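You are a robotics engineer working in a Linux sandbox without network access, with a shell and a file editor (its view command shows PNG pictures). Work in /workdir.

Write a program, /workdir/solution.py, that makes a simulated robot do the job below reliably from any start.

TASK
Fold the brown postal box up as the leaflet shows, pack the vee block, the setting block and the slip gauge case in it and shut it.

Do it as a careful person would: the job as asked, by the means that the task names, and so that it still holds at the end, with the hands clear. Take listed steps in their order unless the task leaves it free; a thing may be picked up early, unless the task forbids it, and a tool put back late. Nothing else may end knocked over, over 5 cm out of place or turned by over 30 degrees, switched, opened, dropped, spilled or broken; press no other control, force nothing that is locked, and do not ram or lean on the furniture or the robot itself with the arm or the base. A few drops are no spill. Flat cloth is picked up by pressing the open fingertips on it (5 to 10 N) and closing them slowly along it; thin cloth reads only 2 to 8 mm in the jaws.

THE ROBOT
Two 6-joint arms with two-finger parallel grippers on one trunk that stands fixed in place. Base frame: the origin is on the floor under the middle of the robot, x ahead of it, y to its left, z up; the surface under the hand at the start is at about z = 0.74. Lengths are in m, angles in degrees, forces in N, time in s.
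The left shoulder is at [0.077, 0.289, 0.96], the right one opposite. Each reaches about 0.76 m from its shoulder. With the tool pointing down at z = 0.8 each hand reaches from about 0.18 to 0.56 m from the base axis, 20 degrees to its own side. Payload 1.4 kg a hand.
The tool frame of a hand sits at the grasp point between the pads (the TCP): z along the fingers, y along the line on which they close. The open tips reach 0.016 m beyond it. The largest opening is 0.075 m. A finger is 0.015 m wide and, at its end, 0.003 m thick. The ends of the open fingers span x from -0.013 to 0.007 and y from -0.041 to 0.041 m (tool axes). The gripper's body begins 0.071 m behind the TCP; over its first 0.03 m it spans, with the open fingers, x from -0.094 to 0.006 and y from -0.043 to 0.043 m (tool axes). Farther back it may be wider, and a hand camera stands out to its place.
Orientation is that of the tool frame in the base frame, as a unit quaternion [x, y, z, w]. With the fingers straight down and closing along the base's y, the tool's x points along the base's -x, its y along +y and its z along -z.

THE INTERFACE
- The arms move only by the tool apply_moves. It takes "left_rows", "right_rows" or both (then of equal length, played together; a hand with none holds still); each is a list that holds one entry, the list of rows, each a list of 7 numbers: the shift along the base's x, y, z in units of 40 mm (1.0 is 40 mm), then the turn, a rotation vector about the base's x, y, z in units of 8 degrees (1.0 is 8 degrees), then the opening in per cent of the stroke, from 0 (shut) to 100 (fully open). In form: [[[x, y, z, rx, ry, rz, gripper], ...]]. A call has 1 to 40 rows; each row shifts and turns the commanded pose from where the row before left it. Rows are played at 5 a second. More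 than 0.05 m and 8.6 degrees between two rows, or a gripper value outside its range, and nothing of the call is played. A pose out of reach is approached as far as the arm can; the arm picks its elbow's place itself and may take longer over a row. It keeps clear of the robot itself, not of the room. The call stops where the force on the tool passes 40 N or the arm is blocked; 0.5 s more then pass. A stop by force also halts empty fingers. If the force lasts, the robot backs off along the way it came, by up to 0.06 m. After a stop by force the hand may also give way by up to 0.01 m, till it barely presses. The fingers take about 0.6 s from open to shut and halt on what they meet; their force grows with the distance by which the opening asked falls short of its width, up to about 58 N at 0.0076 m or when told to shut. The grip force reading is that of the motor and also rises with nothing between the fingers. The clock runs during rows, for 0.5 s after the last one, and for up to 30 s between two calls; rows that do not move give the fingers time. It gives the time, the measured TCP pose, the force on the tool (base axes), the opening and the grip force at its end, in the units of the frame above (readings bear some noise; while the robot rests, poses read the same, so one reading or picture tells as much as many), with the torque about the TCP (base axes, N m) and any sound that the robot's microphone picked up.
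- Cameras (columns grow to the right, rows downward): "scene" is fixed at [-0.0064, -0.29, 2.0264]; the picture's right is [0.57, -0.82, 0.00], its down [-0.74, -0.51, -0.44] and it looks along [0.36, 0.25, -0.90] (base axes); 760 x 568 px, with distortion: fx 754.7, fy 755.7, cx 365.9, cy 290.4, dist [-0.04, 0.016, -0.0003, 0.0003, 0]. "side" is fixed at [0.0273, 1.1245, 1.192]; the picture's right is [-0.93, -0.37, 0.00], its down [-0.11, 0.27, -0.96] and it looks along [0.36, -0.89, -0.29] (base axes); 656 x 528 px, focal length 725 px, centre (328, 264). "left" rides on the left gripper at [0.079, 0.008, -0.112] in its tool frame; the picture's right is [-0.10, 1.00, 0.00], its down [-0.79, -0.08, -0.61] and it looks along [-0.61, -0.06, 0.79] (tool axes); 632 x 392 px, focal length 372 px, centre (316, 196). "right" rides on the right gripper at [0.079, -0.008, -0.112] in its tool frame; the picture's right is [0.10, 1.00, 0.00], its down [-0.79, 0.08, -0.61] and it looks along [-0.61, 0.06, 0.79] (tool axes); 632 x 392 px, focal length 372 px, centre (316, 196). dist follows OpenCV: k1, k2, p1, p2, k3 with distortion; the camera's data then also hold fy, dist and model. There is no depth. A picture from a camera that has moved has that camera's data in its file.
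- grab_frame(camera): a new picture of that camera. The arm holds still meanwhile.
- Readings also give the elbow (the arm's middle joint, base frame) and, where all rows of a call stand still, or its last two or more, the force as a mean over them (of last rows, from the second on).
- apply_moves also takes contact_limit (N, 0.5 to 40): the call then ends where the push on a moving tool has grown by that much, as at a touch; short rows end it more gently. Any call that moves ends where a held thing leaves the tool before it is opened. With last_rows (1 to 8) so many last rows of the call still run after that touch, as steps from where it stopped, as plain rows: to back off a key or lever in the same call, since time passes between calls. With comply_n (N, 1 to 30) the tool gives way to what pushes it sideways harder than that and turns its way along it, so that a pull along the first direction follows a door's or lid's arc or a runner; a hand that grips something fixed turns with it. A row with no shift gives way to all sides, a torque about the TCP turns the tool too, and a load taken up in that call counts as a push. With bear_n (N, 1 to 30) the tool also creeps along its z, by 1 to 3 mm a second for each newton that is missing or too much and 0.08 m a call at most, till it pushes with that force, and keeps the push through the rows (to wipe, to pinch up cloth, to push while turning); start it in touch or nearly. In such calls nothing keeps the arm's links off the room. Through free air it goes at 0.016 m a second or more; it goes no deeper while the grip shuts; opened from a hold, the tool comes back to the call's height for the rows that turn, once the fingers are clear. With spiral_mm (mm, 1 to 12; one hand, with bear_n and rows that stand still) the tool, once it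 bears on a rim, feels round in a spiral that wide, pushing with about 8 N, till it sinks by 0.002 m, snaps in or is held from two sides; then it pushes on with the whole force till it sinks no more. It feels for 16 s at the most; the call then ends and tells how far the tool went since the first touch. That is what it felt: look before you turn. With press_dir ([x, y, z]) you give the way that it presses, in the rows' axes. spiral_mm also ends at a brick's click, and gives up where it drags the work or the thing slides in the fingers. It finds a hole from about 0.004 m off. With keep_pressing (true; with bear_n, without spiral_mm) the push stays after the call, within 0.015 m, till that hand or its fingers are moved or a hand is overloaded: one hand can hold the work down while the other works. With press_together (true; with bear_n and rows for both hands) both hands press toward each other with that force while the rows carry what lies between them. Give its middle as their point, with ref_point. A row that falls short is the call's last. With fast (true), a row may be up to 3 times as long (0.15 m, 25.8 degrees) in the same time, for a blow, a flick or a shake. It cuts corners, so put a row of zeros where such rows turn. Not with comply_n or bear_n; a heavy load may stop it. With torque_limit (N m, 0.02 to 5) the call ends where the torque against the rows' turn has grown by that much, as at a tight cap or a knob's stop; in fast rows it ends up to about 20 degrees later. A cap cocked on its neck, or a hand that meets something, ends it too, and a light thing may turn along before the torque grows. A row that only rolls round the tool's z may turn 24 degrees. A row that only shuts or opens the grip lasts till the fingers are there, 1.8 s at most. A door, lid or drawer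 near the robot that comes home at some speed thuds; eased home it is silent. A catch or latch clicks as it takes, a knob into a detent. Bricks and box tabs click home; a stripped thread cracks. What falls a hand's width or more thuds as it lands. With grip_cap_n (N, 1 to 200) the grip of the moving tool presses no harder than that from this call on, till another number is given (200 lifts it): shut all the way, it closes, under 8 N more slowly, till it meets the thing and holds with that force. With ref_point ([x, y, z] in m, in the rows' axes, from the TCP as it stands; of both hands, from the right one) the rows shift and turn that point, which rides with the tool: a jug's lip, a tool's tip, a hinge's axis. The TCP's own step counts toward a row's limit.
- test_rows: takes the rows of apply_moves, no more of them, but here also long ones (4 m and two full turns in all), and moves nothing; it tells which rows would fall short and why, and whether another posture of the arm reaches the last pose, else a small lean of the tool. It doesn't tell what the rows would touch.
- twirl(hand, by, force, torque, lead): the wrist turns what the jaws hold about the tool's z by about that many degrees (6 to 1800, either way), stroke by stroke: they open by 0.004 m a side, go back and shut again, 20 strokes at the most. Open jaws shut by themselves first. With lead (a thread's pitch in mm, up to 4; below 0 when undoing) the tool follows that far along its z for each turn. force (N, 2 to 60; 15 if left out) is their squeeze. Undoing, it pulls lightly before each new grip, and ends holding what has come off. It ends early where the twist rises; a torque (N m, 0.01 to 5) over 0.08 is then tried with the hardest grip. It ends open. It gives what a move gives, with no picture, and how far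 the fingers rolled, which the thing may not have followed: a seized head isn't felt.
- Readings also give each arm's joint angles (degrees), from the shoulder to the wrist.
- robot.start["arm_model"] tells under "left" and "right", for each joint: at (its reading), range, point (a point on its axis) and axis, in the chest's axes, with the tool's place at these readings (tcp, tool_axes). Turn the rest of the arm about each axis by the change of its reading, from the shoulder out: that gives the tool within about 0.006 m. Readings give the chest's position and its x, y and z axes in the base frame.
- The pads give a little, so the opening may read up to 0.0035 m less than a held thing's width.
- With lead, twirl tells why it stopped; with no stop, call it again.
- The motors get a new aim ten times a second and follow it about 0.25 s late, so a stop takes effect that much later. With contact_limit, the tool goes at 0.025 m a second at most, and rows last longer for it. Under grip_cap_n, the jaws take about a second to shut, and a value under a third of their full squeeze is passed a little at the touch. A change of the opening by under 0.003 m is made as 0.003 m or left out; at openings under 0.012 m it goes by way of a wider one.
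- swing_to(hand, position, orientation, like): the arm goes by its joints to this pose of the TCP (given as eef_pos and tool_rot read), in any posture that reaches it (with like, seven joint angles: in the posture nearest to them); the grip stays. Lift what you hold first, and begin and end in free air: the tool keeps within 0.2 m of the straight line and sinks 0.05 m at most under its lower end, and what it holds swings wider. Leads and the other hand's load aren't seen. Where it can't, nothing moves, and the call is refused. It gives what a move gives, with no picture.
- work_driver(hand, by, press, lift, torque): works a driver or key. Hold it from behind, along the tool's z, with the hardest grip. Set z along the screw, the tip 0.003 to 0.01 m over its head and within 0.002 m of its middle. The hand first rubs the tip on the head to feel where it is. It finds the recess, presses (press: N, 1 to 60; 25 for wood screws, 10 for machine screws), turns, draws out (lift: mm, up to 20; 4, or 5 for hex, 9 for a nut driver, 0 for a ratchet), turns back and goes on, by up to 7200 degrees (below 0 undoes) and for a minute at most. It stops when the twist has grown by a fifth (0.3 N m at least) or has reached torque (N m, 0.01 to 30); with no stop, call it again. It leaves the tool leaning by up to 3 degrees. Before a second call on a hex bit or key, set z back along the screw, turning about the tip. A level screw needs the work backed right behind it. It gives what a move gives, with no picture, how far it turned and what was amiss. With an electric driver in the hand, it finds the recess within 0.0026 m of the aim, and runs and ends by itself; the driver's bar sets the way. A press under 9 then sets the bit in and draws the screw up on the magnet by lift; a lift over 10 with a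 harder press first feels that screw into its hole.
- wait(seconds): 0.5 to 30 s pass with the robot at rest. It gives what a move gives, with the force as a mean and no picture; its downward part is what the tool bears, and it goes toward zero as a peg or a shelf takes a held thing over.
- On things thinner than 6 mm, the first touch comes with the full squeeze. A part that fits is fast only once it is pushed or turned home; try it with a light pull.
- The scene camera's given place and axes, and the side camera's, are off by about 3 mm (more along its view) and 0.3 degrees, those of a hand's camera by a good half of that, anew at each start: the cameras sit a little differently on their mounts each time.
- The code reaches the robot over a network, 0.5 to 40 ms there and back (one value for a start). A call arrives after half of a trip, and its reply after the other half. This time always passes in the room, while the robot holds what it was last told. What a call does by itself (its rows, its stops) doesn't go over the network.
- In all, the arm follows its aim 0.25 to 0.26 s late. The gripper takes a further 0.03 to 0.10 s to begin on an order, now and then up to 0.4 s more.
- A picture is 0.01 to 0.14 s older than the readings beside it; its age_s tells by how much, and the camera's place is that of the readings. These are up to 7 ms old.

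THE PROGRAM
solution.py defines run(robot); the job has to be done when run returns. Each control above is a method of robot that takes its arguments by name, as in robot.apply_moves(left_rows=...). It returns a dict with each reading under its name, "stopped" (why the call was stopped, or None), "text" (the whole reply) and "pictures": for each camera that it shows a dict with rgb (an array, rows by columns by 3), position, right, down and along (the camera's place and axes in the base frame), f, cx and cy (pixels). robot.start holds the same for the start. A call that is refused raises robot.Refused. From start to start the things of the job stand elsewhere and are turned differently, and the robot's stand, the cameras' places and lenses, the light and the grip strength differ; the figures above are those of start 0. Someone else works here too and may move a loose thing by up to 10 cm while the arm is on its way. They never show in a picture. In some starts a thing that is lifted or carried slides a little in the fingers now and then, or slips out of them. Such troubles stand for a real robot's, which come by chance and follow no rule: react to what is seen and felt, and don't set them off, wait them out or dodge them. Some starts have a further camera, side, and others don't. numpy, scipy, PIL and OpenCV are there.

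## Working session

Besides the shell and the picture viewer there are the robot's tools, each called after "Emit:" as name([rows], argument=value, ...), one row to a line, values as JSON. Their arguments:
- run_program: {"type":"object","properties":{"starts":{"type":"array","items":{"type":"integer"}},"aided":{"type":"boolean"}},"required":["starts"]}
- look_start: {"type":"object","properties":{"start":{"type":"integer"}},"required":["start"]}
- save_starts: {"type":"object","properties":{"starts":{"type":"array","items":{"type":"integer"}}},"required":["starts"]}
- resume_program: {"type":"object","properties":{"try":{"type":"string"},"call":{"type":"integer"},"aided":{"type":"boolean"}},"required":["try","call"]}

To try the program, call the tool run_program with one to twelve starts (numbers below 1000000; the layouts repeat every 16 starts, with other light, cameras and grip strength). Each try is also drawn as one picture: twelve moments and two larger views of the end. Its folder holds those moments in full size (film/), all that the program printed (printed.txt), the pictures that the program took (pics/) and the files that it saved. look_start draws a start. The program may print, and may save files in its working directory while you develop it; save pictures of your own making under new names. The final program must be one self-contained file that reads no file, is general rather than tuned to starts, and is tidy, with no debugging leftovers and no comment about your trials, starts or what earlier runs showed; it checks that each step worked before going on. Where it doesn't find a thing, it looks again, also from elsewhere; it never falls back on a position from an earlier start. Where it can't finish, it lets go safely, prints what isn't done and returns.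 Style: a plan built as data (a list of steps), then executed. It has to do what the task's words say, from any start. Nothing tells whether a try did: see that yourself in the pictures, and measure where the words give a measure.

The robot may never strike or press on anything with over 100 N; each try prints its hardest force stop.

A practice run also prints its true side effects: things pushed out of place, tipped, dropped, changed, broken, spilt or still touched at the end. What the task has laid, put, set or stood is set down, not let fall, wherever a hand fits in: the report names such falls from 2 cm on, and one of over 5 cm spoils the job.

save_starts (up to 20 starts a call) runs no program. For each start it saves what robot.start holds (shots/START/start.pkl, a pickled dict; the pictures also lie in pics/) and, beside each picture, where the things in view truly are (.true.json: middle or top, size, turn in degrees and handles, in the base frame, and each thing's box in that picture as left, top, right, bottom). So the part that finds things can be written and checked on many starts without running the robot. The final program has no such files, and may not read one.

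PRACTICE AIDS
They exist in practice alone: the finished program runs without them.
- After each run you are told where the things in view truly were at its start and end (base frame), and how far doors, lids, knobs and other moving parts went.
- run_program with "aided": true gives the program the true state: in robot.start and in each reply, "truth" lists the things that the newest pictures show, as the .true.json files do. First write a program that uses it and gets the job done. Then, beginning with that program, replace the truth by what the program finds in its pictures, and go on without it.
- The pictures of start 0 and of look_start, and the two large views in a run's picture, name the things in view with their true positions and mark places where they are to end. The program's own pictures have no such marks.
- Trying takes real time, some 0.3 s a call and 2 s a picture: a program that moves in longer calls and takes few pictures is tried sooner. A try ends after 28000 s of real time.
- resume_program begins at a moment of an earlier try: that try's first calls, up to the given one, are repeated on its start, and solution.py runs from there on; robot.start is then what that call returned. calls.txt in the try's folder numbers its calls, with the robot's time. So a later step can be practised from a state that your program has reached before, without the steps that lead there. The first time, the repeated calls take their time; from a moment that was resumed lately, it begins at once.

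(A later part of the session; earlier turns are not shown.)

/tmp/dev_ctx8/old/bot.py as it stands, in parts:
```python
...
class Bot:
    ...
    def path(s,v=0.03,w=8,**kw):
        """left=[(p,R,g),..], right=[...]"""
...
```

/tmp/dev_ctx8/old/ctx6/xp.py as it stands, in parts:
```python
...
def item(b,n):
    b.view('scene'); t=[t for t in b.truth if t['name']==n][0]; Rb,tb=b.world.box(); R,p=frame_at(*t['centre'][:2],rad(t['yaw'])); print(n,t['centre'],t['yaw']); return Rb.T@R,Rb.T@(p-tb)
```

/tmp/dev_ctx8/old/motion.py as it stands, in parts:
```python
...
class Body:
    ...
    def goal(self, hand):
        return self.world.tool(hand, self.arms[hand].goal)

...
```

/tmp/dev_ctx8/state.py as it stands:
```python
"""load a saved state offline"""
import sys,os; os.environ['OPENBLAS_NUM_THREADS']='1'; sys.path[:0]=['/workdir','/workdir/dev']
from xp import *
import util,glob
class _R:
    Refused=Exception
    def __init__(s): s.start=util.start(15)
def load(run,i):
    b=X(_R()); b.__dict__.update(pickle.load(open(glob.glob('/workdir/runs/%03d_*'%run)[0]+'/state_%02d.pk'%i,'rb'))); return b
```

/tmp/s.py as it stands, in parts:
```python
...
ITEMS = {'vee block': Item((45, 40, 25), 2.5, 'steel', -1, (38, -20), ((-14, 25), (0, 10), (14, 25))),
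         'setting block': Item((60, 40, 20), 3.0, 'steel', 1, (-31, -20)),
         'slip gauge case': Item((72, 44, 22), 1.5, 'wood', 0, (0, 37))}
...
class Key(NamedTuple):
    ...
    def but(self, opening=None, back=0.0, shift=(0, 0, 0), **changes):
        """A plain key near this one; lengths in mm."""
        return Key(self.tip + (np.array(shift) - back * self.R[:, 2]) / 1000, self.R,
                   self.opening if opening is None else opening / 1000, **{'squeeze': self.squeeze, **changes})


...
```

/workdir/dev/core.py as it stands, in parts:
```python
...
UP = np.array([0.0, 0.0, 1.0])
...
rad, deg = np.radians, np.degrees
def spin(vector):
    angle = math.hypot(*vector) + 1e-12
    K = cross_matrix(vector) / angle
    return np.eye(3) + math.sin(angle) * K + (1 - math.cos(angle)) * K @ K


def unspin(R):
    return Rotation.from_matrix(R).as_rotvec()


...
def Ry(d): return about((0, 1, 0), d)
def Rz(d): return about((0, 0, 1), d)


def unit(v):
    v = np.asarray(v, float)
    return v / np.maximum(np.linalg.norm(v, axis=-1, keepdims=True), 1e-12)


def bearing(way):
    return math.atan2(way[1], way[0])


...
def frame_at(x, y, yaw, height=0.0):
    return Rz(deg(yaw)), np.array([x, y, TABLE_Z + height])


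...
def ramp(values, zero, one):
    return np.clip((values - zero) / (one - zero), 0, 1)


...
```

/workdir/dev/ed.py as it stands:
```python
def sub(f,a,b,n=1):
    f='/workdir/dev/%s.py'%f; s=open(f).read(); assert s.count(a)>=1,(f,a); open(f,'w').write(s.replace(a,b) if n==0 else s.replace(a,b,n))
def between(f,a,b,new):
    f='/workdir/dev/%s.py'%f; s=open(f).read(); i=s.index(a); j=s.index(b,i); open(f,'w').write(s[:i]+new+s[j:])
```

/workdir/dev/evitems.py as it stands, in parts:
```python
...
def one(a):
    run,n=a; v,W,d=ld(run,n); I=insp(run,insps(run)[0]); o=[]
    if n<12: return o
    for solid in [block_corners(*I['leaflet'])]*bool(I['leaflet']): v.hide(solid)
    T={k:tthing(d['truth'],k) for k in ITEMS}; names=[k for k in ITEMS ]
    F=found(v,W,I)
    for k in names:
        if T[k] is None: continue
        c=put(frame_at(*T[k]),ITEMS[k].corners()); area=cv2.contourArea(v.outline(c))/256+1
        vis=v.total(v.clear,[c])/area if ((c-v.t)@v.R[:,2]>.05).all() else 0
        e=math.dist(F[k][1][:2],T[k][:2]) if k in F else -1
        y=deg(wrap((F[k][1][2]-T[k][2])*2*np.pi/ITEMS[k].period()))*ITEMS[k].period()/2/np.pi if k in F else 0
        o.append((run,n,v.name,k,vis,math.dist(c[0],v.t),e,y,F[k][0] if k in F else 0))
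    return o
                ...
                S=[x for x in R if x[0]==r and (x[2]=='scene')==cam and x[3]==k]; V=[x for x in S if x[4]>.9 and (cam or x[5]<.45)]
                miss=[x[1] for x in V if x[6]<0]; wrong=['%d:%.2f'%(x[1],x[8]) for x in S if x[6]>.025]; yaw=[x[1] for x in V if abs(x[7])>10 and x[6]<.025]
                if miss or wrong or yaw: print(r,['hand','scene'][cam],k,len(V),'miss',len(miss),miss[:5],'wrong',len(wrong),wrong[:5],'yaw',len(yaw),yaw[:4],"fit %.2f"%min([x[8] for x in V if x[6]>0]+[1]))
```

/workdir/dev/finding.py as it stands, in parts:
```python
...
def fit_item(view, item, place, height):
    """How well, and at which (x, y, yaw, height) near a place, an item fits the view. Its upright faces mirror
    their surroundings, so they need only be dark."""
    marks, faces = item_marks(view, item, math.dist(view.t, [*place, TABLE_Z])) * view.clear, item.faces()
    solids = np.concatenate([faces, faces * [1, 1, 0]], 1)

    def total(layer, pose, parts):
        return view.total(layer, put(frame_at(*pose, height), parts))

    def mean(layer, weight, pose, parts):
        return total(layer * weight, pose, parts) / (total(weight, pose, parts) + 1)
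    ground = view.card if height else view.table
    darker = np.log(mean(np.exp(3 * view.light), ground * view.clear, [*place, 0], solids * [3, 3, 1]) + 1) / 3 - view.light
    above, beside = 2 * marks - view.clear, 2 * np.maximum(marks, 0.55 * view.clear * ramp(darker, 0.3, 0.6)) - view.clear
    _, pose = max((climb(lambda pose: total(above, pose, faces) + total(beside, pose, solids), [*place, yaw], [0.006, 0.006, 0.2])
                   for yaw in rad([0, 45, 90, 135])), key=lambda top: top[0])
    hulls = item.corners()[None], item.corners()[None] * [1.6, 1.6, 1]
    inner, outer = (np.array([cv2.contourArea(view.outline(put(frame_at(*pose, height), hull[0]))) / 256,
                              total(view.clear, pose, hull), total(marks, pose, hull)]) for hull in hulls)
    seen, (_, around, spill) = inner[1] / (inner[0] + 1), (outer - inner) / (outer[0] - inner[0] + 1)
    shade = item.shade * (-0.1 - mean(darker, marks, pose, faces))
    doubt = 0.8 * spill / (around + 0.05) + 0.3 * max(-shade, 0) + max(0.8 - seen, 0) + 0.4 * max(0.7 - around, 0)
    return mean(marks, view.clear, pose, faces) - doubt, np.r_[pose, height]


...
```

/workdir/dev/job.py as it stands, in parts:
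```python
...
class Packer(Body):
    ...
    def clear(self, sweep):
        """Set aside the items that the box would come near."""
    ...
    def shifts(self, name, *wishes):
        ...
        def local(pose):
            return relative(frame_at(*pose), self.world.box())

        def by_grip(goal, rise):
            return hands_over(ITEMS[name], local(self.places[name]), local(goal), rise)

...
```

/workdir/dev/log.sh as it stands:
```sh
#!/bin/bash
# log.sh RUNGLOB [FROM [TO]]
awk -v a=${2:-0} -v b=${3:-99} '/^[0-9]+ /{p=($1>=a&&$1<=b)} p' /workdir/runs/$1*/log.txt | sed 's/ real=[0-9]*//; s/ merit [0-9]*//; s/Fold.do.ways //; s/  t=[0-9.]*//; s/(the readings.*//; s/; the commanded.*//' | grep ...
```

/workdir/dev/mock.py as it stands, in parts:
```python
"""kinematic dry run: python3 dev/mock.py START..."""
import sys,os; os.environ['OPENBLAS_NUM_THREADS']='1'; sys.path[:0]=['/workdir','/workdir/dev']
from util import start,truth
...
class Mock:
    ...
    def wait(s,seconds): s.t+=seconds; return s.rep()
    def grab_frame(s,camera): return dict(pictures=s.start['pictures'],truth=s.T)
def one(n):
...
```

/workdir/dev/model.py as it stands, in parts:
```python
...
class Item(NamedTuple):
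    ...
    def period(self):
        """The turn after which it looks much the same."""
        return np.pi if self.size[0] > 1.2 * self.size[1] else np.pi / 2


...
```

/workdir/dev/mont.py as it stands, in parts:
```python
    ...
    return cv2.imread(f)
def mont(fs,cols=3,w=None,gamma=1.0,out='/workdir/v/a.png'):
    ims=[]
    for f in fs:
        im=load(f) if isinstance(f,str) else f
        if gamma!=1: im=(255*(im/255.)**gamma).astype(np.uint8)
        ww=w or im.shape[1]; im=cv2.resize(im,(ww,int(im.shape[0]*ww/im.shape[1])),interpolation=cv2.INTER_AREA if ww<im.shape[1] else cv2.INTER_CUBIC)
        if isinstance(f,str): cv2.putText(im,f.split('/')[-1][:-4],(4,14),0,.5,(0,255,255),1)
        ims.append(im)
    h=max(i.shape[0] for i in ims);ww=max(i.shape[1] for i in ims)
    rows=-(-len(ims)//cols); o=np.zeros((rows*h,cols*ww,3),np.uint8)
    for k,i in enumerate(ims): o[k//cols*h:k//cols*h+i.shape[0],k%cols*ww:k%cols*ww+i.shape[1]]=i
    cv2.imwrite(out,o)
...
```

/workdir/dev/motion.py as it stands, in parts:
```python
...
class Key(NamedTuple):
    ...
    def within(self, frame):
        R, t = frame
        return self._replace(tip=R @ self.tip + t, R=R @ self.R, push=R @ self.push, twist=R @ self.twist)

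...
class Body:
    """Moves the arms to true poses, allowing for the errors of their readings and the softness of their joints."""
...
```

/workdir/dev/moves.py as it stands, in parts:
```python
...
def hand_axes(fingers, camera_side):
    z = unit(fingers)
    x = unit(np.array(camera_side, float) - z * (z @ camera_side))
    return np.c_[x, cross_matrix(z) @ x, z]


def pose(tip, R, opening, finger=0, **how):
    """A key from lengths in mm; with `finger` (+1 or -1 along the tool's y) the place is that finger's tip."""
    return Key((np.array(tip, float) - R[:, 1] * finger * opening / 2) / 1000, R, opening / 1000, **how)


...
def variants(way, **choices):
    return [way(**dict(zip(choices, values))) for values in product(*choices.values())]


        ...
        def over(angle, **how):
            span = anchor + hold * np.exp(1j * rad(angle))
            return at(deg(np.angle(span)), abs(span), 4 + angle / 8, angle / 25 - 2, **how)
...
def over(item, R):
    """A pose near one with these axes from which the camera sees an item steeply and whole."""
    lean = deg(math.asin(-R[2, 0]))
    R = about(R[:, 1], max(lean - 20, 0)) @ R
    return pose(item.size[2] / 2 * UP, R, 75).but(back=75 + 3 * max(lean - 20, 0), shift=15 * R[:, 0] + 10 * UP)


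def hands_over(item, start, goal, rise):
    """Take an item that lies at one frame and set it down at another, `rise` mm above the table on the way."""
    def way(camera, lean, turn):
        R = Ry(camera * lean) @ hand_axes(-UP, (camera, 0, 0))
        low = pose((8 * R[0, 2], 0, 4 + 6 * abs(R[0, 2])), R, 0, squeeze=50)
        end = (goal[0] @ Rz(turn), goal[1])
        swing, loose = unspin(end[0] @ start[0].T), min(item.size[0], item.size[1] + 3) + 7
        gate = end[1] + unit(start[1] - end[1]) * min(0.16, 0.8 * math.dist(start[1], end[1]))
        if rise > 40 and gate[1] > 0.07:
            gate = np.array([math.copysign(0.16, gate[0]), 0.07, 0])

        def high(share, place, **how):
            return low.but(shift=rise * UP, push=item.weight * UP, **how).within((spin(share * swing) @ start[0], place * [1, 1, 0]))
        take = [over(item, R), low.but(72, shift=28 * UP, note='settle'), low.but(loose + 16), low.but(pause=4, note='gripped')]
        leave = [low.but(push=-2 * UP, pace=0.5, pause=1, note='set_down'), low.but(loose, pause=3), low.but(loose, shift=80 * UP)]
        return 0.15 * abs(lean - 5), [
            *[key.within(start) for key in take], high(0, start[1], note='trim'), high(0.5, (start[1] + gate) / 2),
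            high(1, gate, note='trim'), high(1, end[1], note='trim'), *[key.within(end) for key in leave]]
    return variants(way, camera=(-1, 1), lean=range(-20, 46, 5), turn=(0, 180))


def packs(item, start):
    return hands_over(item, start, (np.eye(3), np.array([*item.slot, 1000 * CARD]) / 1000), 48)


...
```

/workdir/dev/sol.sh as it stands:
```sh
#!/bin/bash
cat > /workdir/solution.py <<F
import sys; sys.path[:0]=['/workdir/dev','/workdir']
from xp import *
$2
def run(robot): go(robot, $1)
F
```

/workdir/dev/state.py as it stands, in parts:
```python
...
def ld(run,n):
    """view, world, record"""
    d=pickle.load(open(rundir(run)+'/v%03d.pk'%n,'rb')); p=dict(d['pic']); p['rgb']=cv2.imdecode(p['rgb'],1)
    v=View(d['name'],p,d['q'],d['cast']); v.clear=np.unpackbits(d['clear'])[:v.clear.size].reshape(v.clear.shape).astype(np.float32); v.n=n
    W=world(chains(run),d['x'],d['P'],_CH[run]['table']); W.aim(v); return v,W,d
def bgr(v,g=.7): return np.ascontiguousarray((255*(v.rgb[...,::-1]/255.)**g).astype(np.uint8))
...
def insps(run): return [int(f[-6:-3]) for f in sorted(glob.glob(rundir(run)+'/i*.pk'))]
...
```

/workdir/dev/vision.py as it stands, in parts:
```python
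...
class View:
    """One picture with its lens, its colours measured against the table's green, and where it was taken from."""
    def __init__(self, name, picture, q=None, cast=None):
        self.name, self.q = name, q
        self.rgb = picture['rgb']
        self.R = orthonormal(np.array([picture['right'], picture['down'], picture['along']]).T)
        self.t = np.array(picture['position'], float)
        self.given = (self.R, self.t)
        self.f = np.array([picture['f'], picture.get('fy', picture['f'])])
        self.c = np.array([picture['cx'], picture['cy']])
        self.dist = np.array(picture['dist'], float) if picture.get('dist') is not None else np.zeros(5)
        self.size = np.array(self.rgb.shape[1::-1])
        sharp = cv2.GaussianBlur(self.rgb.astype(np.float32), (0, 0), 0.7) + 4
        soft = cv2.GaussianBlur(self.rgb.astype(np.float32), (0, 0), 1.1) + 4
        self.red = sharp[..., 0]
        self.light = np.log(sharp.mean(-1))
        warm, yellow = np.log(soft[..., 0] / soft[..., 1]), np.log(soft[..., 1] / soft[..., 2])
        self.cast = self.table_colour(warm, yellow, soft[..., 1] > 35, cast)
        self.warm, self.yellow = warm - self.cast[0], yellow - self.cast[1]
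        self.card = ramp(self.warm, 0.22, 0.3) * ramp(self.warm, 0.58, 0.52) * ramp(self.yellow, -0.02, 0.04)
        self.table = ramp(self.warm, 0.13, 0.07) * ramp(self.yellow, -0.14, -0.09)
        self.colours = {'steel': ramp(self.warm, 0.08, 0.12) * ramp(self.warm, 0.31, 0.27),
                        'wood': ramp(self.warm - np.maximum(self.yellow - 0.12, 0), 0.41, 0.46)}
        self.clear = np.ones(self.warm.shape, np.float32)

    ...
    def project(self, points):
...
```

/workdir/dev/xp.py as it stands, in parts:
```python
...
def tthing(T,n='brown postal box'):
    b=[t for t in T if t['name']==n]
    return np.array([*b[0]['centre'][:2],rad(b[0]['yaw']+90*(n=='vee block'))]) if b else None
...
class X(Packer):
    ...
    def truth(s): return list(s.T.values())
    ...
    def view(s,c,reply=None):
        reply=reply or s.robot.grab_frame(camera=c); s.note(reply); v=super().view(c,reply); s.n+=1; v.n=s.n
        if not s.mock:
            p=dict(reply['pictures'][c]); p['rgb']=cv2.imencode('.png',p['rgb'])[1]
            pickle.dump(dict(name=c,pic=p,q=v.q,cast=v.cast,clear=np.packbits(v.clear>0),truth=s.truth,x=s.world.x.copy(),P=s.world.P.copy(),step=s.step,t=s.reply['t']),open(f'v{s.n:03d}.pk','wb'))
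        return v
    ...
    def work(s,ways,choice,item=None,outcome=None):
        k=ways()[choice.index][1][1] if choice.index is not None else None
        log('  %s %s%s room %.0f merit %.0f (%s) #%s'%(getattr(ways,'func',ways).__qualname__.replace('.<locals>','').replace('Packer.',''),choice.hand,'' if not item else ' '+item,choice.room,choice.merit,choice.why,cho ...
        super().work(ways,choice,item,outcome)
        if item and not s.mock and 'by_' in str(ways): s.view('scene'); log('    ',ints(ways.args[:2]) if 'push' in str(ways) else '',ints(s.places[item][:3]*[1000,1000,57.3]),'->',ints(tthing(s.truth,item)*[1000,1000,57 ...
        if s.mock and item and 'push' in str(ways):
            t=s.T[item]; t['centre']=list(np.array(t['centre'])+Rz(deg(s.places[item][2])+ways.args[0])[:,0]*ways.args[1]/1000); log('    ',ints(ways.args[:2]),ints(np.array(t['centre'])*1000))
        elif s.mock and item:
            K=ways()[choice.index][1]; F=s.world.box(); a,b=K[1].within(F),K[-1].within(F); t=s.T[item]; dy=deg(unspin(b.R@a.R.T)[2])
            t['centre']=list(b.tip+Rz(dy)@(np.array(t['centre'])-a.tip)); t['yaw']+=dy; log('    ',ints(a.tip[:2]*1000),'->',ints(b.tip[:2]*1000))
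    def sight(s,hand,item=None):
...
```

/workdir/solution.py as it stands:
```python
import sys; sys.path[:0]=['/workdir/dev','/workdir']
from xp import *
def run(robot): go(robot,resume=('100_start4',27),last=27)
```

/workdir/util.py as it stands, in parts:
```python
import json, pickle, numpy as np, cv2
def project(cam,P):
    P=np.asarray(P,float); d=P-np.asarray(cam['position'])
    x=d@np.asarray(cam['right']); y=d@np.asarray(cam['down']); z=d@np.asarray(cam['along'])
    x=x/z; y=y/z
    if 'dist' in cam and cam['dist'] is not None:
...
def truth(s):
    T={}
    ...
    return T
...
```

```bash
cd /workdir && python3 - <<'E'
import sys; sys.path[:0]=['/workdir/dev']
from ed import *
between('moves',"def hands_over(","def packs(",'''def hands_over(item, lying, goal, rise, skews=(0,)):
    """Take an item that lies at one frame and set it down at another, `rise` mm above the table on the way.
    Jaws that close askew turn it square."""
    def way(camera, lean, turn, quarter, skew):
        R = Ry(camera * lean) @ hand_axes(-UP, (camera, 0, 0))
        low = pose((8 * R[0, 2], 0, 4 + 6 * abs(R[0, 2])), R, 0, squeeze=50)
        start, end = (lying[0] @ Rz(quarter + skew), lying[1]), (goal[0] @ Rz(turn), goal[1])
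        swing, loose = unspin(end[0] @ start[0].T), min(item.size[0], item.size[1] + 3) + 7
        gate = end[1] + unit(start[1] - end[1]) * min(0.16, 0.8 * math.dist(start[1], end[1]))
        if rise > 40 and gate[1] > 0.07:
            gate = np.array([math.copysign(0.16, gate[0]), 0.07, 0])

        def high(share, place, **how):
            return low.but(shift=rise * UP, push=item.weight * UP, **how).within((spin(share * swing) @ start[0], place * [1, 1, 0]))
        take = [over(item, R), low.but(75, shift=28 * UP, note='settle'), low.but(75 if skew else loose + 16), low.but(pause=4, note='gripped')]
        leave = [low.but(push=-2 * UP, pace=0.5, pause=1, note='set_down'), low.but(loose, pause=3), low.but(loose, shift=80 * UP)]
        return 0.15 * abs(lean - 5) + 0.3 * abs(skew) + quarter / 30, [
            *[key.within(start) for key in take], high(0, start[1], note='trim'), high(0.5, (start[1] + gate) / 2),
            high(1, gate, note='trim'), high(1, end[1], note='trim'), *[key.within(end) for key in leave]]
    return variants(way, camera=(-1, 1), lean=range(-25, 46, 5 if len(skews) == 1 else 10), turn=(0, 180),
                    quarter=range(0, 180, round(deg(item.period()))), skew=skews)


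''')
sub('job',"local(goal), rise)","local(goal), rise, (0, -18, 18))")
sub('xp',"t['yaw']+=dy;","t['yaw']=deg(bearing(b.R[:,1]))+90*(item!='vee block');")
E
python3 dev/mock.py 2 10 4 15; grep -A1 by_push /tmp/mock/{2,10,4,15}/log.txt | grep -v '^--' | cut -c11-110 | sed 's/log.txt.//; s/shifts.by_push//' | paste - -
cat > /tmp/col.py <<'E'
import sys; sys.path[:0]=['/workdir/dev','/workdir']
from state import *
ims=[]
for n in range(36):
    S=util.start(n); T=list(util.truth(n).values()); v=View('scene',S['pictures']['scene']); o=[]
    for k,it in ITEMS.items():
        p=tthing(T,k)
        if p is None: ims.append(np.zeros((90,90,3),np.uint8)); continue
        c=v.project(np.r_[p[:2],.75][None])[0]; s=90/(.1*v.f[0]/math.dist(v.t,[*p[:2],.75]))
        ims.append(cv2.warpAffine(bgr(v,.8),np.array([[s,0,45-s*c[0]],[0,s,45-s*c[1]]]),(90,90),flags=cv2.INTER_CUBIC))
        f,q=fit_item(v,it,p[:2],0); cv2.putText(ims[-1],'%d %.2f'%(n,f),(1,10),0,.38,(0,255,255) if f>.72 else (0,0,255))
cv2.imwrite('/workdir/v/a.png',np.vstack([np.hstack(ims[i:i+12]) for i in range(0,108,12)]))
E
python3 /tmp/col.py
```

```text
left: []
left: []
left: []
left: []
2 moves 5 aside 6 3 tight [] | [] LEFT [] t=881 real=44
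10 moves 5 aside 6 4 tight [] | [] LEFT [] t=877 real=45
4 moves 3 aside 4 3 tight [] | [] LEFT [] t=818 real=36
15 moves 4 aside 3 2 tight [] | [] LEFT [] t=803 real=38
2/   right slip gauge case room 9 merit 103 (joints) #95 (400,90,-14)	2/     (15,110) (679,101,751)
2/   left slip gauge case room 13 merit 105 (joints) #109 (400,90,-14)	2/     (90,70) (609,93,751)
2/   left slip gauge case room 26 merit 110 (box) #11 (400,90,-14)	2/     (0,70) (602,163,751)
10/   left vee block room 7 merit 100 (table) #77 (400,110,-14)	10/     (30,110) (703,-82,752)
10/   right vee block room 7 merit 98 (joints) #51 (400,110,-14)	10/     (255,110) (640,8,752)
10/   right vee block room 14 merit 105 (slip gauge case) #89 (400,110,-14)	10/     (270,70) (586,53,752)
10/   right slip gauge case room 8 merit 100 (joints) #109 (400,110,-14)	10/     (0,110) (553,-115,803)
4/   right vee block room 18 merit 109 (joints) #49 (440,70,-14)	4/     (180,110) (567,-204,752)
4/   left slip gauge case room 7 merit 100 (table) #97 (440,70,-14)	4/     (180,110) (674,-124,751)
4/   right slip gauge case room 12 merit 105 (joints) #129 (440,70,-14)	4/     (165,110) (606,-211,751)
15/   right setting block room 17 merit 110 (joints) #111 (400,90,-14)	15/     (90,110) (608,-224,750)
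15/   right slip gauge case room 6 merit 99 (joints) #129 (400,90,-14)	15/     (180,110) (609,-148,751)
```

View /workdir/v/a.png

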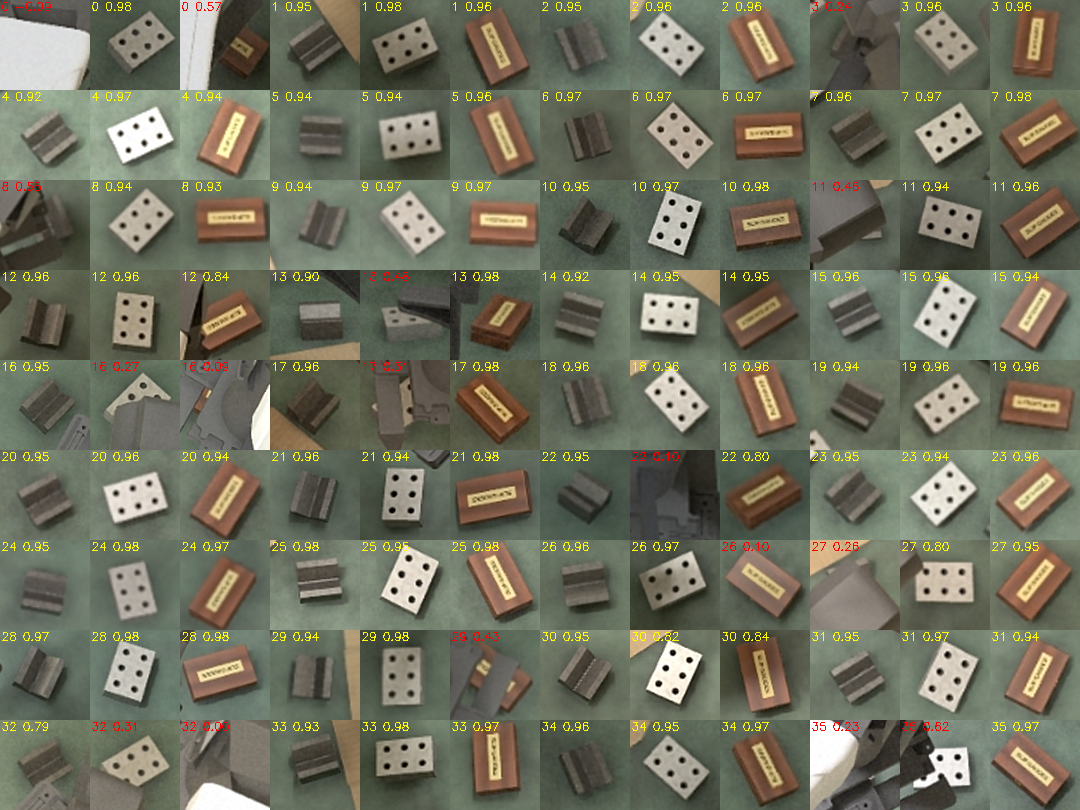

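```bash
cd /workdir && cat > /tmp/col2.py <<'E'
import sys; sys.path[:0]=['/workdir/dev','/workdir']
from state import *
im=np.full((500,900,3),255,np.uint8)
def dots(v,pts,col):
    p=v.project(pts).astype(int); p=p[(p>=0).all(1)&(p<v.size).all(1)]
    for x,y in p:
        if v.clear[y,x]: cv2.circle(im,(int(v.warm[y,x]*900),int(350-v.yellow[y,x]*900)),1,col,-1)
r=np.random.default_rng(0)
def top(p):
    q=r.uniform([-.032,.011,.022],[.032,.018,.022],(40,3)); q[::2,1]*=-1; return put(frame_at(*p),q)
for n in range(36):
    S=util.start(n); T=list(util.truth(n).values()); b=X(type('R',(),dict(start=S))); v=Body.view(b,'scene',S)
    dots(v,put(frame_at(*tthing(T)),r.uniform([-.07,-.1,.003],[.07,.22,.003],(60,3))),(0,160,0))
    p=tthing(T,'slip gauge case')
    if p is not None: dots(v,top(p),(0,0,255))
v,W,d=ld(105,171); dots(v,top([.531,-.157,rad(17)]),(255,0,255))
for run in ((100,1),(100,4),(100,5),(100,6)):
    for n in insps(run)[-6::2]:
        v,W,d=ld(run,n); dots(v,put(W.box(),r.uniform([-.078,.0,.003],[-.05,.07,.003],(60,3))),(255,160,0))
for x in np.arange(0,1,.1): cv2.line(im,(int(x*900),0),(int(x*900),500),(200,200,200)); cv2.putText(im,'%.1f'%x,(int(x*900),495),0,.4,0)
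for y in np.arange(-.1,.4,.1): cv2.line(im,(0,int(350-y*900)),(900,int(350-y*900)),(200,200,200)); cv2.putText(im,'%.1f'%y,(0,int(350-y*900)),0,.4,0)
cv2.imwrite('/workdir/v/a.png',im)
E
python3 /tmp/col2.py
```

```text
(no output)
```

View /workdir/v/a.png

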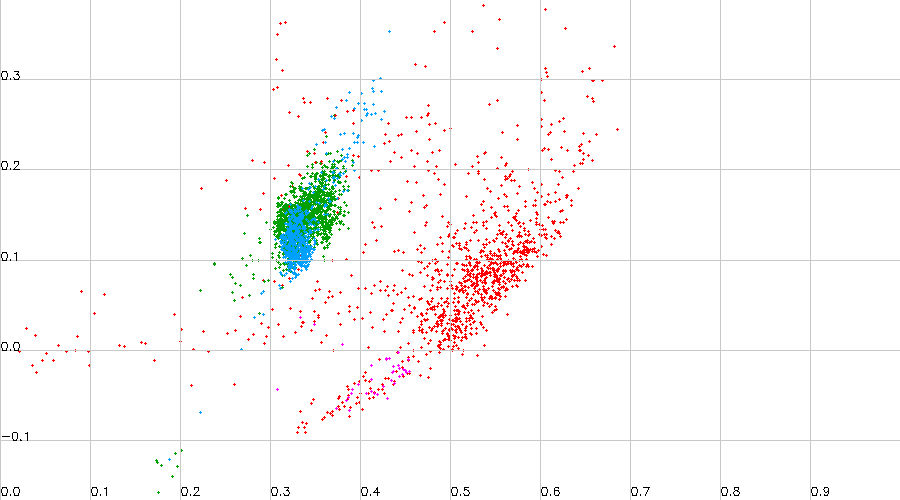

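```bash
cd /workdir && sed -i "s/e=math.dist(F\[k\]\[1\]\[:2\],T\[k\]\[:2\])/e=math.dist(F[k][1][:2]-W.x[:2]+tthing(d['truth'])[:2],T[k][:2])/; s/x\[6\]>.025/x[6]>.012/" dev/evitems.py && python3 dev/evitems.py '[(100,1),(100,5),(100,6),105]' && python3 - <<'E'
import sys; sys.path[:0]=['/workdir/dev']
from ed import *
sub('vision',"ramp(self.warm - np.maximum(self.yellow - 0.12, 0), 0.41, 0.46)","ramp(self.warm, 0.27, 0.31) * ramp(self.warm - 0.75 * self.yellow, 0.325, 0.37)")
sub('finding',"""    above, beside = 2 * marks - view.clear, 2 * np.maximum(marks, 0.55 * view.clear * ramp(darker, 0.3, 0.6)) - view.clear
""","""    dark = view.clear * ramp(darker, 0.3, 0.6) * (0.55 - 0.3 * view.table * (item.colour == 'wood'))
    above, beside = 2 * marks - view.clear, 2 * np.maximum(marks, dark) - view.clear
""")
E
echo; python3 dev/evitems.py '[(100,1),(100,5),(100,6),105]'
```

```text
(100, 1) scene vee block 53 miss 1 [185] wrong 3 ['143:0.97', '147:0.97', '154:0.97'] yaw 0 [] fit 0.91
(100, 1) scene setting block 53 miss 1 [185] wrong 3 ['143:0.99', '147:0.97', '154:0.99'] yaw 0 [] fit 0.87
(100, 1) scene slip gauge case 53 miss 3 [179, 182, 185] wrong 3 ['143:0.98', '147:0.98', '154:0.98'] yaw 0 [] fit 0.91
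(100, 1) hand setting block 4 miss 1 [102] wrong 0 [] yaw 0 [] fit 0.98
(100, 1) hand slip gauge case 7 miss 0 [] wrong 1 ['118:0.82'] yaw 0 [] fit 0.97
(100, 5) scene vee block 56 miss 1 [186] wrong 3 ['56:0.96', '60:0.96', '148:0.95'] yaw 0 [] fit 0.85
(100, 5) scene setting block 56 miss 1 [186] wrong 2 ['56:0.96', '148:0.97'] yaw 0 [] fit 0.77
(100, 5) scene slip gauge case 56 miss 3 [180, 183, 186] wrong 2 ['56:0.96', '148:0.95'] yaw 0 [] fit 0.95
(100, 5) hand vee block 7 miss 2 [102, 185] wrong 0 [] yaw 0 [] fit 0.82
(100, 5) hand slip gauge case 12 miss 4 [30, 64, 123, 185] wrong 0 [] yaw 0 [] fit 0.98
(100, 6) scene vee block 48 miss 1 [171] wrong 3 ['116:0.95', '120:0.95', '127:0.96'] yaw 0 [] fit 0.86
(100, 6) scene setting block 48 miss 1 [171] wrong 3 ['116:0.97', '120:0.97', '127:0.97'] yaw 0 [] fit 0.90
(100, 6) scene slip gauge case 48 miss 1 [171] wrong 3 ['116:0.97', '120:0.96', '127:0.96'] yaw 0 [] fit 0.92
(100, 6) hand vee block 8 miss 3 [162, 166, 170] wrong 0 [] yaw 0 [] fit 0.89
(100, 6) hand slip gauge case 6 miss 2 [65, 91] wrong 0 [] yaw 0 [] fit 0.96
105 scene slip gauge case 17 miss 8 [170, 171, 175, 178, 181] wrong 0 [] yaw 0 [] fit 0.86
105 hand vee block 1 miss 0 [] wrong 1 ['185:0.85'] yaw 0 [] fit 0.85
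105 hand setting block 0 miss 0 [] wrong 1 ['185:0.74'] yaw 0 [] fit 1.00
105 hand slip gauge case 11 miss 0 [] wrong 2 ['174:0.90', '180:0.89'] yaw 0 [] fit 0.89

(100, 1) scene vee block 53 miss 1 [185] wrong 3 ['143:0.97', '147:0.97', '154:0.97'] yaw 0 [] fit 0.91
(100, 1) scene setting block 53 miss 1 [185] wrong 3 ['143:0.99', '147:0.97', '154:0.99'] yaw 0 [] fit 0.87
(100, 1) scene slip gauge case 53 miss 1 [185] wrong 4 ['31:0.95', '143:0.98', '147:0.98', '154:0.98'] yaw 0 [] fit 0.95
(100, 1) hand setting block 4 miss 1 [102] wrong 0 [] yaw 0 [] fit 0.98
(100, 1) hand slip gauge case 7 miss 0 [] wrong 1 ['118:0.85'] yaw 0 [] fit 0.98
(100, 5) scene vee block 56 miss 1 [186] wrong 3 ['56:0.96', '60:0.96', '148:0.95'] yaw 0 [] fit 0.85
(100, 5) scene setting block 56 miss 1 [186] wrong 2 ['56:0.96', '148:0.97'] yaw 0 [] fit 0.77
(100, 5) scene slip gauge case 56 miss 1 [186] wrong 4 ['39:0.94', '56:0.94', '60:0.94', '148:0.94'] yaw 0 [] fit 0.86
(100, 5) hand vee block 7 miss 2 [102, 185] wrong 0 [] yaw 0 [] fit 0.82
(100, 5) hand slip gauge case 12 miss 4 [30, 64, 123, 185] wrong 0 [] yaw 0 [] fit 0.97
(100, 6) scene vee block 48 miss 1 [171] wrong 3 ['116:0.95', '120:0.95', '127:0.96'] yaw 0 [] fit 0.86
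(100, 6) scene setting block 48 miss 1 [171] wrong 3 ['116:0.97', '120:0.97', '127:0.97'] yaw 0 [] fit 0.90
(100, 6) scene slip gauge case 48 miss 1 [171] wrong 3 ['116:0.96', '120:0.96', '127:0.96'] yaw 0 [] fit 0.90
(100, 6) hand vee block 8 miss 3 [162, 166, 170] wrong 0 [] yaw 0 [] fit 0.89
(100, 6) hand slip gauge case 6 miss 2 [65, 91] wrong 0 [] yaw 0 [] fit 0.96
105 hand vee block 1 miss 0 [] wrong 1 ['185:0.85'] yaw 0 [] fit 0.85
105 hand setting block 0 miss 0 [] wrong 1 ['185:0.74'] yaw 0 [] fit 1.00
```

```bash
cd /workdir && dev/log.sh 100_start6 19 24; dev/log.sh 100_start5 20 21; dev/log.sh 100_start4 16 17;  dev/sol.sh "resume=('100_start1',10), last=10, detail=('ear',), tries=1"; grep -n "^10 " runs/100_start1/log.txt
```

```text
19 raise the back and the lid call=297
  left room 18 (joints 27) #68 (405,69,23)
    => i104 box(1,-1,-0) bk=40 peak 21
20 turn the wing- in call=312
  left room 7 (joints 7) #89 (406,69,23)
    => i108 box(6,-3,2) w-=68 peak 18
21 turn the wing+ in call=329
  left room 18 (joints 20) #57 (412,69,25)
    => i112 box(0,0,0) w+=71 peak 19
22 turn the flap in call=343
  left room 17 (joints) #289 (412,69,26)
    sight v115 corr (-3,-1,-0)
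    => i116 box(6,27,2) bk=35 fl=59 peak 5 | err bk-9 lid+11
23 crease the wing- call=353
  left room 17 (joints) #15 (406,96,27)
    => i120 box(0,-1,-0) w-=94 peak 20 | err w-+14
24 crease the wing+ call=370
  left room 10 (joints) #24 (407,95,27)
    sight v126 corr (-1,-3,-1)
    => i127 box(-1,0,0) w+=95 peak 24
20 turn the wing- in call=402
  left room 13 (joints 13) #89 (413,61,16)
    => i140 box(4,-2,3) w-=68 peak 19
21 turn the wing+ in call=419
  left room 15 (joints 15) #77 (418,60,18)
    => i144 box(0,-1,0) w+=70 peak 20
16 roll the inner wall over call=256
  right room 17 (box 23) #6 (406,105,23)
roll the inner wall over: stopped in row 18 (right hand): the force on the tool passed its limit at 56 N 
    => i99 box(3,3,-0) fr=89 tp=78 in=101 peak 20 | err tp+12 in-11
17 press its tabs home call=278
  left room 18 (joints) #27 (406,106,23)
  TEXT heard: click, click
    => i103 box(-1,-1,-0) tp=90 in=89 peak 13
45:10 turn the back ear+ in  t=494.4 call=234 real=595
48:10 turn the back ear+ in  t=526.7 call=246 real=637
```

Emit:
resume_program(try="100_start1", call=234, aided=true)

```text
start 1: the program ran to its end; ended at 538 s after 31 calls; force stops 0; side effects: none; picture: runs/107_start1/film.png
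truly, at the start (base frame, m): brown postal box middle [0.343, 0.082, 0.741], turned 138.0 degrees; vee block middle [0.474, 0.008, 0.752], turned 50.0 degrees; brown postal box inside top [0.342, 0.08, 0.743], turned 138.0 degrees; setting block middle [0.447, -0.17, 0.75], turned 129.0 degrees; slip gauge case middle [0.571, -0.044, 0.751], turned 41.0 degrees; brown postal box left lid wing middle [0.291, -0.112, 0.741], turned to 0.0 degrees (shut 90.0, open 0.0); brown postal box right side middle [0.268, 0.149, 0.741], turned to 0.0 degrees (shut 90.0, open 0.0); brown postal box left back ear middle [0.358, -0.052, 0.741], turned to 0.0 degrees (shut 90.0, open 0.0); brown postal box right front ear middle [0.329, 0.217, 0.741], turned to 0.0 degrees (shut 90.0, open 0.0); brown postal box front wall middle [0.403, 0.149, 0.741], turned to -0.0 degrees (shut 90.0, open 0.0); brown postal box right back ear middle [0.208, 0.082, 0.741], turned to 0.0 degrees (shut 90.0, open 0.0); brown postal box lid middle [0.225, -0.05, 0.741], turned to -0.0 degrees (shut 90.0, open 0.0); brown postal box back wall middle [0.282, 0.014, 0.741], turned to -0.0 degrees (shut 90.0, open 0.0); brown postal box wall top middle [0.418, 0.166, 0.741], turned to 0.0 degrees (shut 90.0, open 0.0); brown postal box lid flap middle [0.171, -0.11, 0.741], turned to -0.0 degrees (shut 90.0, open 0.0); brown postal box inner wall middle [0.433, 0.182, 0.741], turned to 0.0 degrees (shut 90.0, open 0.0)
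truly, at the end (base frame, m): brown postal box middle [0.382, 0.05, 0.742], turned -33.0 degrees; vee block middle [0.535, -0.2, 0.752], turned 102.0 degrees; brown postal box inside top [0.382, 0.052, 0.743], turned -33.0 degrees; setting block middle [0.43, -0.216, 0.75], turned -168.0 degrees; slip gauge case middle [0.604, -0.121, 0.751], turned 17.0 degrees; brown postal box left lid wing middle [0.402, 0.25, 0.742], turned to 0.1 degrees (shut 90.0, open 0.0); box leaflet middle [0.606, 0.417, 0.873], turned -43.0 degrees; brown postal box inner wall middle [0.308, -0.063, 0.742], turned to -0.0 degrees (shut 90.0, open 0.0); brown postal box right front ear middle [0.409, -0.074, 0.761], turned to -25.1 degrees (shut 90.0, open 0.0); brown postal box left back ear middle [0.369, 0.141, 0.76], turned to 85.5 degrees (shut 90.0, open 0.0); brown postal box lid flap middle [0.521, 0.266, 0.741], turned to -0.0 degrees (shut 90.0, open 0.0); brown postal box lid middle [0.477, 0.198, 0.741], turned to -0.0 degrees (shut 90.0, open 0.0); brown postal box wall top middle [0.32, -0.045, 0.742], turned to -0.0 degrees (shut 90.0, open 0.0); brown postal box front wall middle [0.332, -0.026, 0.742], turned to 0.4 degrees (shut 90.0, open 0.0); brown postal box left side middle [0.313, 0.094, 0.761], turned to 91.1 degrees (shut 90.0, open 0.0); brown postal box back wall middle [0.431, 0.126, 0.742], turned to -0.0 degrees (shut 90.0, open 0.0)
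truly, parts that move: brown postal box left lid wing turns from 90 (shut) to 0 (open) degrees: 0 at the start, -0.1 to 0.1 on the way, 0.1 at the end; brown postal box right side turns from 90 (shut) to 0 (open) degrees: 0 at the start, 0 to 163.2 on the way, 92.6 at the end; brown postal box left back ear turns from 90 (shut) to 0 (open) degrees: 0 at the start, -78.8 to 85.6 on the way, 85.5 at the end; brown postal box right front ear turns from 90 (shut) to 0 (open) degrees: 0 at the start, -78.8 to 59.3 on the way, -25.1 at the end; brown postal box front wall turns from 90 (shut) to 0 (open) degrees: -0 at the start, -0 to 0.4 on the way, 0.4 at the end; brown postal box right back ear turns from 90 (shut) to 0 (open) degrees: 0 at the start, -78.8 to 172 on the way, 90.7 at the end; brown postal box lid turns from 90 (shut) to 0 (open) degrees: -0 at the start, -0.1 to 0.4 on the way, -0 at the end; brown postal box back wall turns from 90 (shut) to 0 (open) degrees: -0 at the start, -0.2 to 0.1 on the way, -0 at the end
left: []
```

```bash
cd /workdir; cut -c1-160 runs/106*/log.txt | head -40
```

```text
cut: 'runs/106*/log.txt': No such file or directory
```

```bash
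cd /workdir && cut -c1-160 runs/107*/log.txt | head -32; grep -h "TEXT" runs/100_start[156]/log.txt | cut -c1-110 | sort | uniq -c; sed -n 45,50p runs/100_start1/log.txt
```

```text
10 turn the back ear+ in  t=494.6 call=234 real=0
  Fold.do.ways left room 8 merit 98 (joints 8) #2 (384,46,-34)
   (0,-10,7) r d(-3,-4,-3) F(0,0,-0) g0 box(-1,1,0) s-=91 s+=91 fe-=-40 fe+=-25 be-=86 be+=-41
   (0,-10,3) r d(-6,-4,-3) F(1,1,-12) g0 box(-1,1,0) 
   (130,104,67) l d(0,0,-6) F(-1,0,2) g14 box(-1,0,0) 
   (140,104,18) l d(-5,2,-6) F(-1,0,1) g14 box(-1,0,0) 
   (88,104,18) l d(-7,0,-5) F(0,0,0) g14 box(-1,0,0) be+=31
   (80,96,19) l d(-2,0,-1) F(-1,-1,0) g30 box(-1,0,0) s+=93 be+=50
   (76,76,21) l d(-1,-7,-1) F(0,-1,1) g42 box(-2,0,0) be+=101
   (77,50,20) l d(3,-5,0) F(0,-1,1) g35 box(-2,0,0) s+=90 be+=149
   (78,44,18) l d(-5,-5,-1) F(0,0,0) g20 box(-2,0,0) s+=93 be+=156
   (77,44,16) l d(-1,-4,-0) F(0,-1,0) g6 box(-2,0,0) s+=102 be+=172
   (78,44,19) l d(-4,0,-3) F(0,0,1) g30 box(-2,0,0) s+=92 be+=148
   (76,68,20) l d(-3,0,-2) F(0,0,0) g38 box(-2,0,0) s+=90 be+=108
   (78,88,20) l d(-2,-1,-1) F(0,0,0) g34 box(-2,0,0) be+=91
   (71,88,51) l d(-2,-1,-0) F(0,0,0) g34 box(-2,0,0) 
   (79,28,52) l d(-2,0,-2) F(0,0,1) g40 box(-2,0,0) 
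   (84,28,27) l d(-5,1,-5) F(0,0,1) g40 box(-1,0,0) 
   (71,28,27) l d(-4,3,-6) F(-4,-1,2) g24 box(-4,0,1) s+=93
   (84,28,27) l d(0,2,-2) F(0,0,0) g42 box(-4,0,1) 
   (75,28,71) l d(-2,1,-3) F(0,0,1) g42 box(-4,0,1) 
   (0,-10,7) r d(-4,0,-1) F(0,0,-0) g0 box(-4,2,1) 
   (0,-10,53) r d(-2,1,1) F(0,0,-0) g0 box(-4,2,1) 
    => i82 box(-3,1,2) be+=91 peak 17
LEFT [] t=538 real=55
      3   TEXT heard: click, click
      2   TEXT stopped in row 16 (left hand): the held thing left the tool; the commanded pose is now the measured one
      3   TEXT stopped in row 40 (right hand): the held thing left the tool; the commanded pose is now the measured on
      1   TEXT the left forearm leant on something, up to 5 N
10 turn the back ear+ in  t=494.4 call=234 real=595
  Fold.do.ways right room 13 merit 101 (joints 13) #5 (384,46,-34)
    => i82 box(1,1,1) s+=94 be+=-9 peak 20
10 turn the back ear+ in  t=526.7 call=246 real=637
  Fold.do.ways left room 14 merit 101 (box 30) #2 (386,47,-33)
    => i86 box(-1,1,1) be+=82 peak 19
```

```bash
cd /workdir && ls runs | tail -5 && wc -l dev/*.py && cat dev/sol.sh && cat dev/build.py
```

```text
102_start4
103_start4
104_start4
105_start4
107_start1
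    14 dev/brief.py
     9 dev/build.py
   174 dev/core.py
     4 dev/ed.py
    38 dev/ev.py
    30 dev/evitems.py
    10 dev/evshow.py
    14 dev/feas.py
   199 dev/finding.py
    41 dev/ident.py
   502 dev/job.py
    14 dev/maps.py
    52 dev/mock.py
   165 dev/model.py
    18 dev/mont.py
   399 dev/motion.py
   383 dev/moves.py
    24 dev/reinspect.py
    10 dev/replay.py
    63 dev/shape.py
    12 dev/showfound.py
    13 dev/showitems.py
    15 dev/showpacked.py
    47 dev/state.py
    11 dev/top.py
   310 dev/vision.py
   119 dev/xp.py
  2690 total
#!/bin/bash
cat > /workdir/solution.py <<F
import sys; sys.path[:0]=['/workdir/dev','/workdir']
from xp import *
$2
def run(robot): go(robot, $1)
F
"""concatenate the modules into solution.py"""
import re,sys
out=['''"""Folds the postal box as its leaflet shows, packs the three items in it and shuts it."""''']
for m in 'core model vision shape finding motion moves job'.split():
    s=open(f'/workdir/dev/{m}.py').read()
    out.append(re.sub(r'^from \w+ import \*\n','',s).strip())
text=out[0]+'\n'+'\n\n\n'.join(out[1:])+'\n'
compile(text,'solution.py','exec')
open(sys.argv[1] if len(sys.argv)>1 else '/workdir/solution.py','w').write(text); print(text.count('\n'),'lines')
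```

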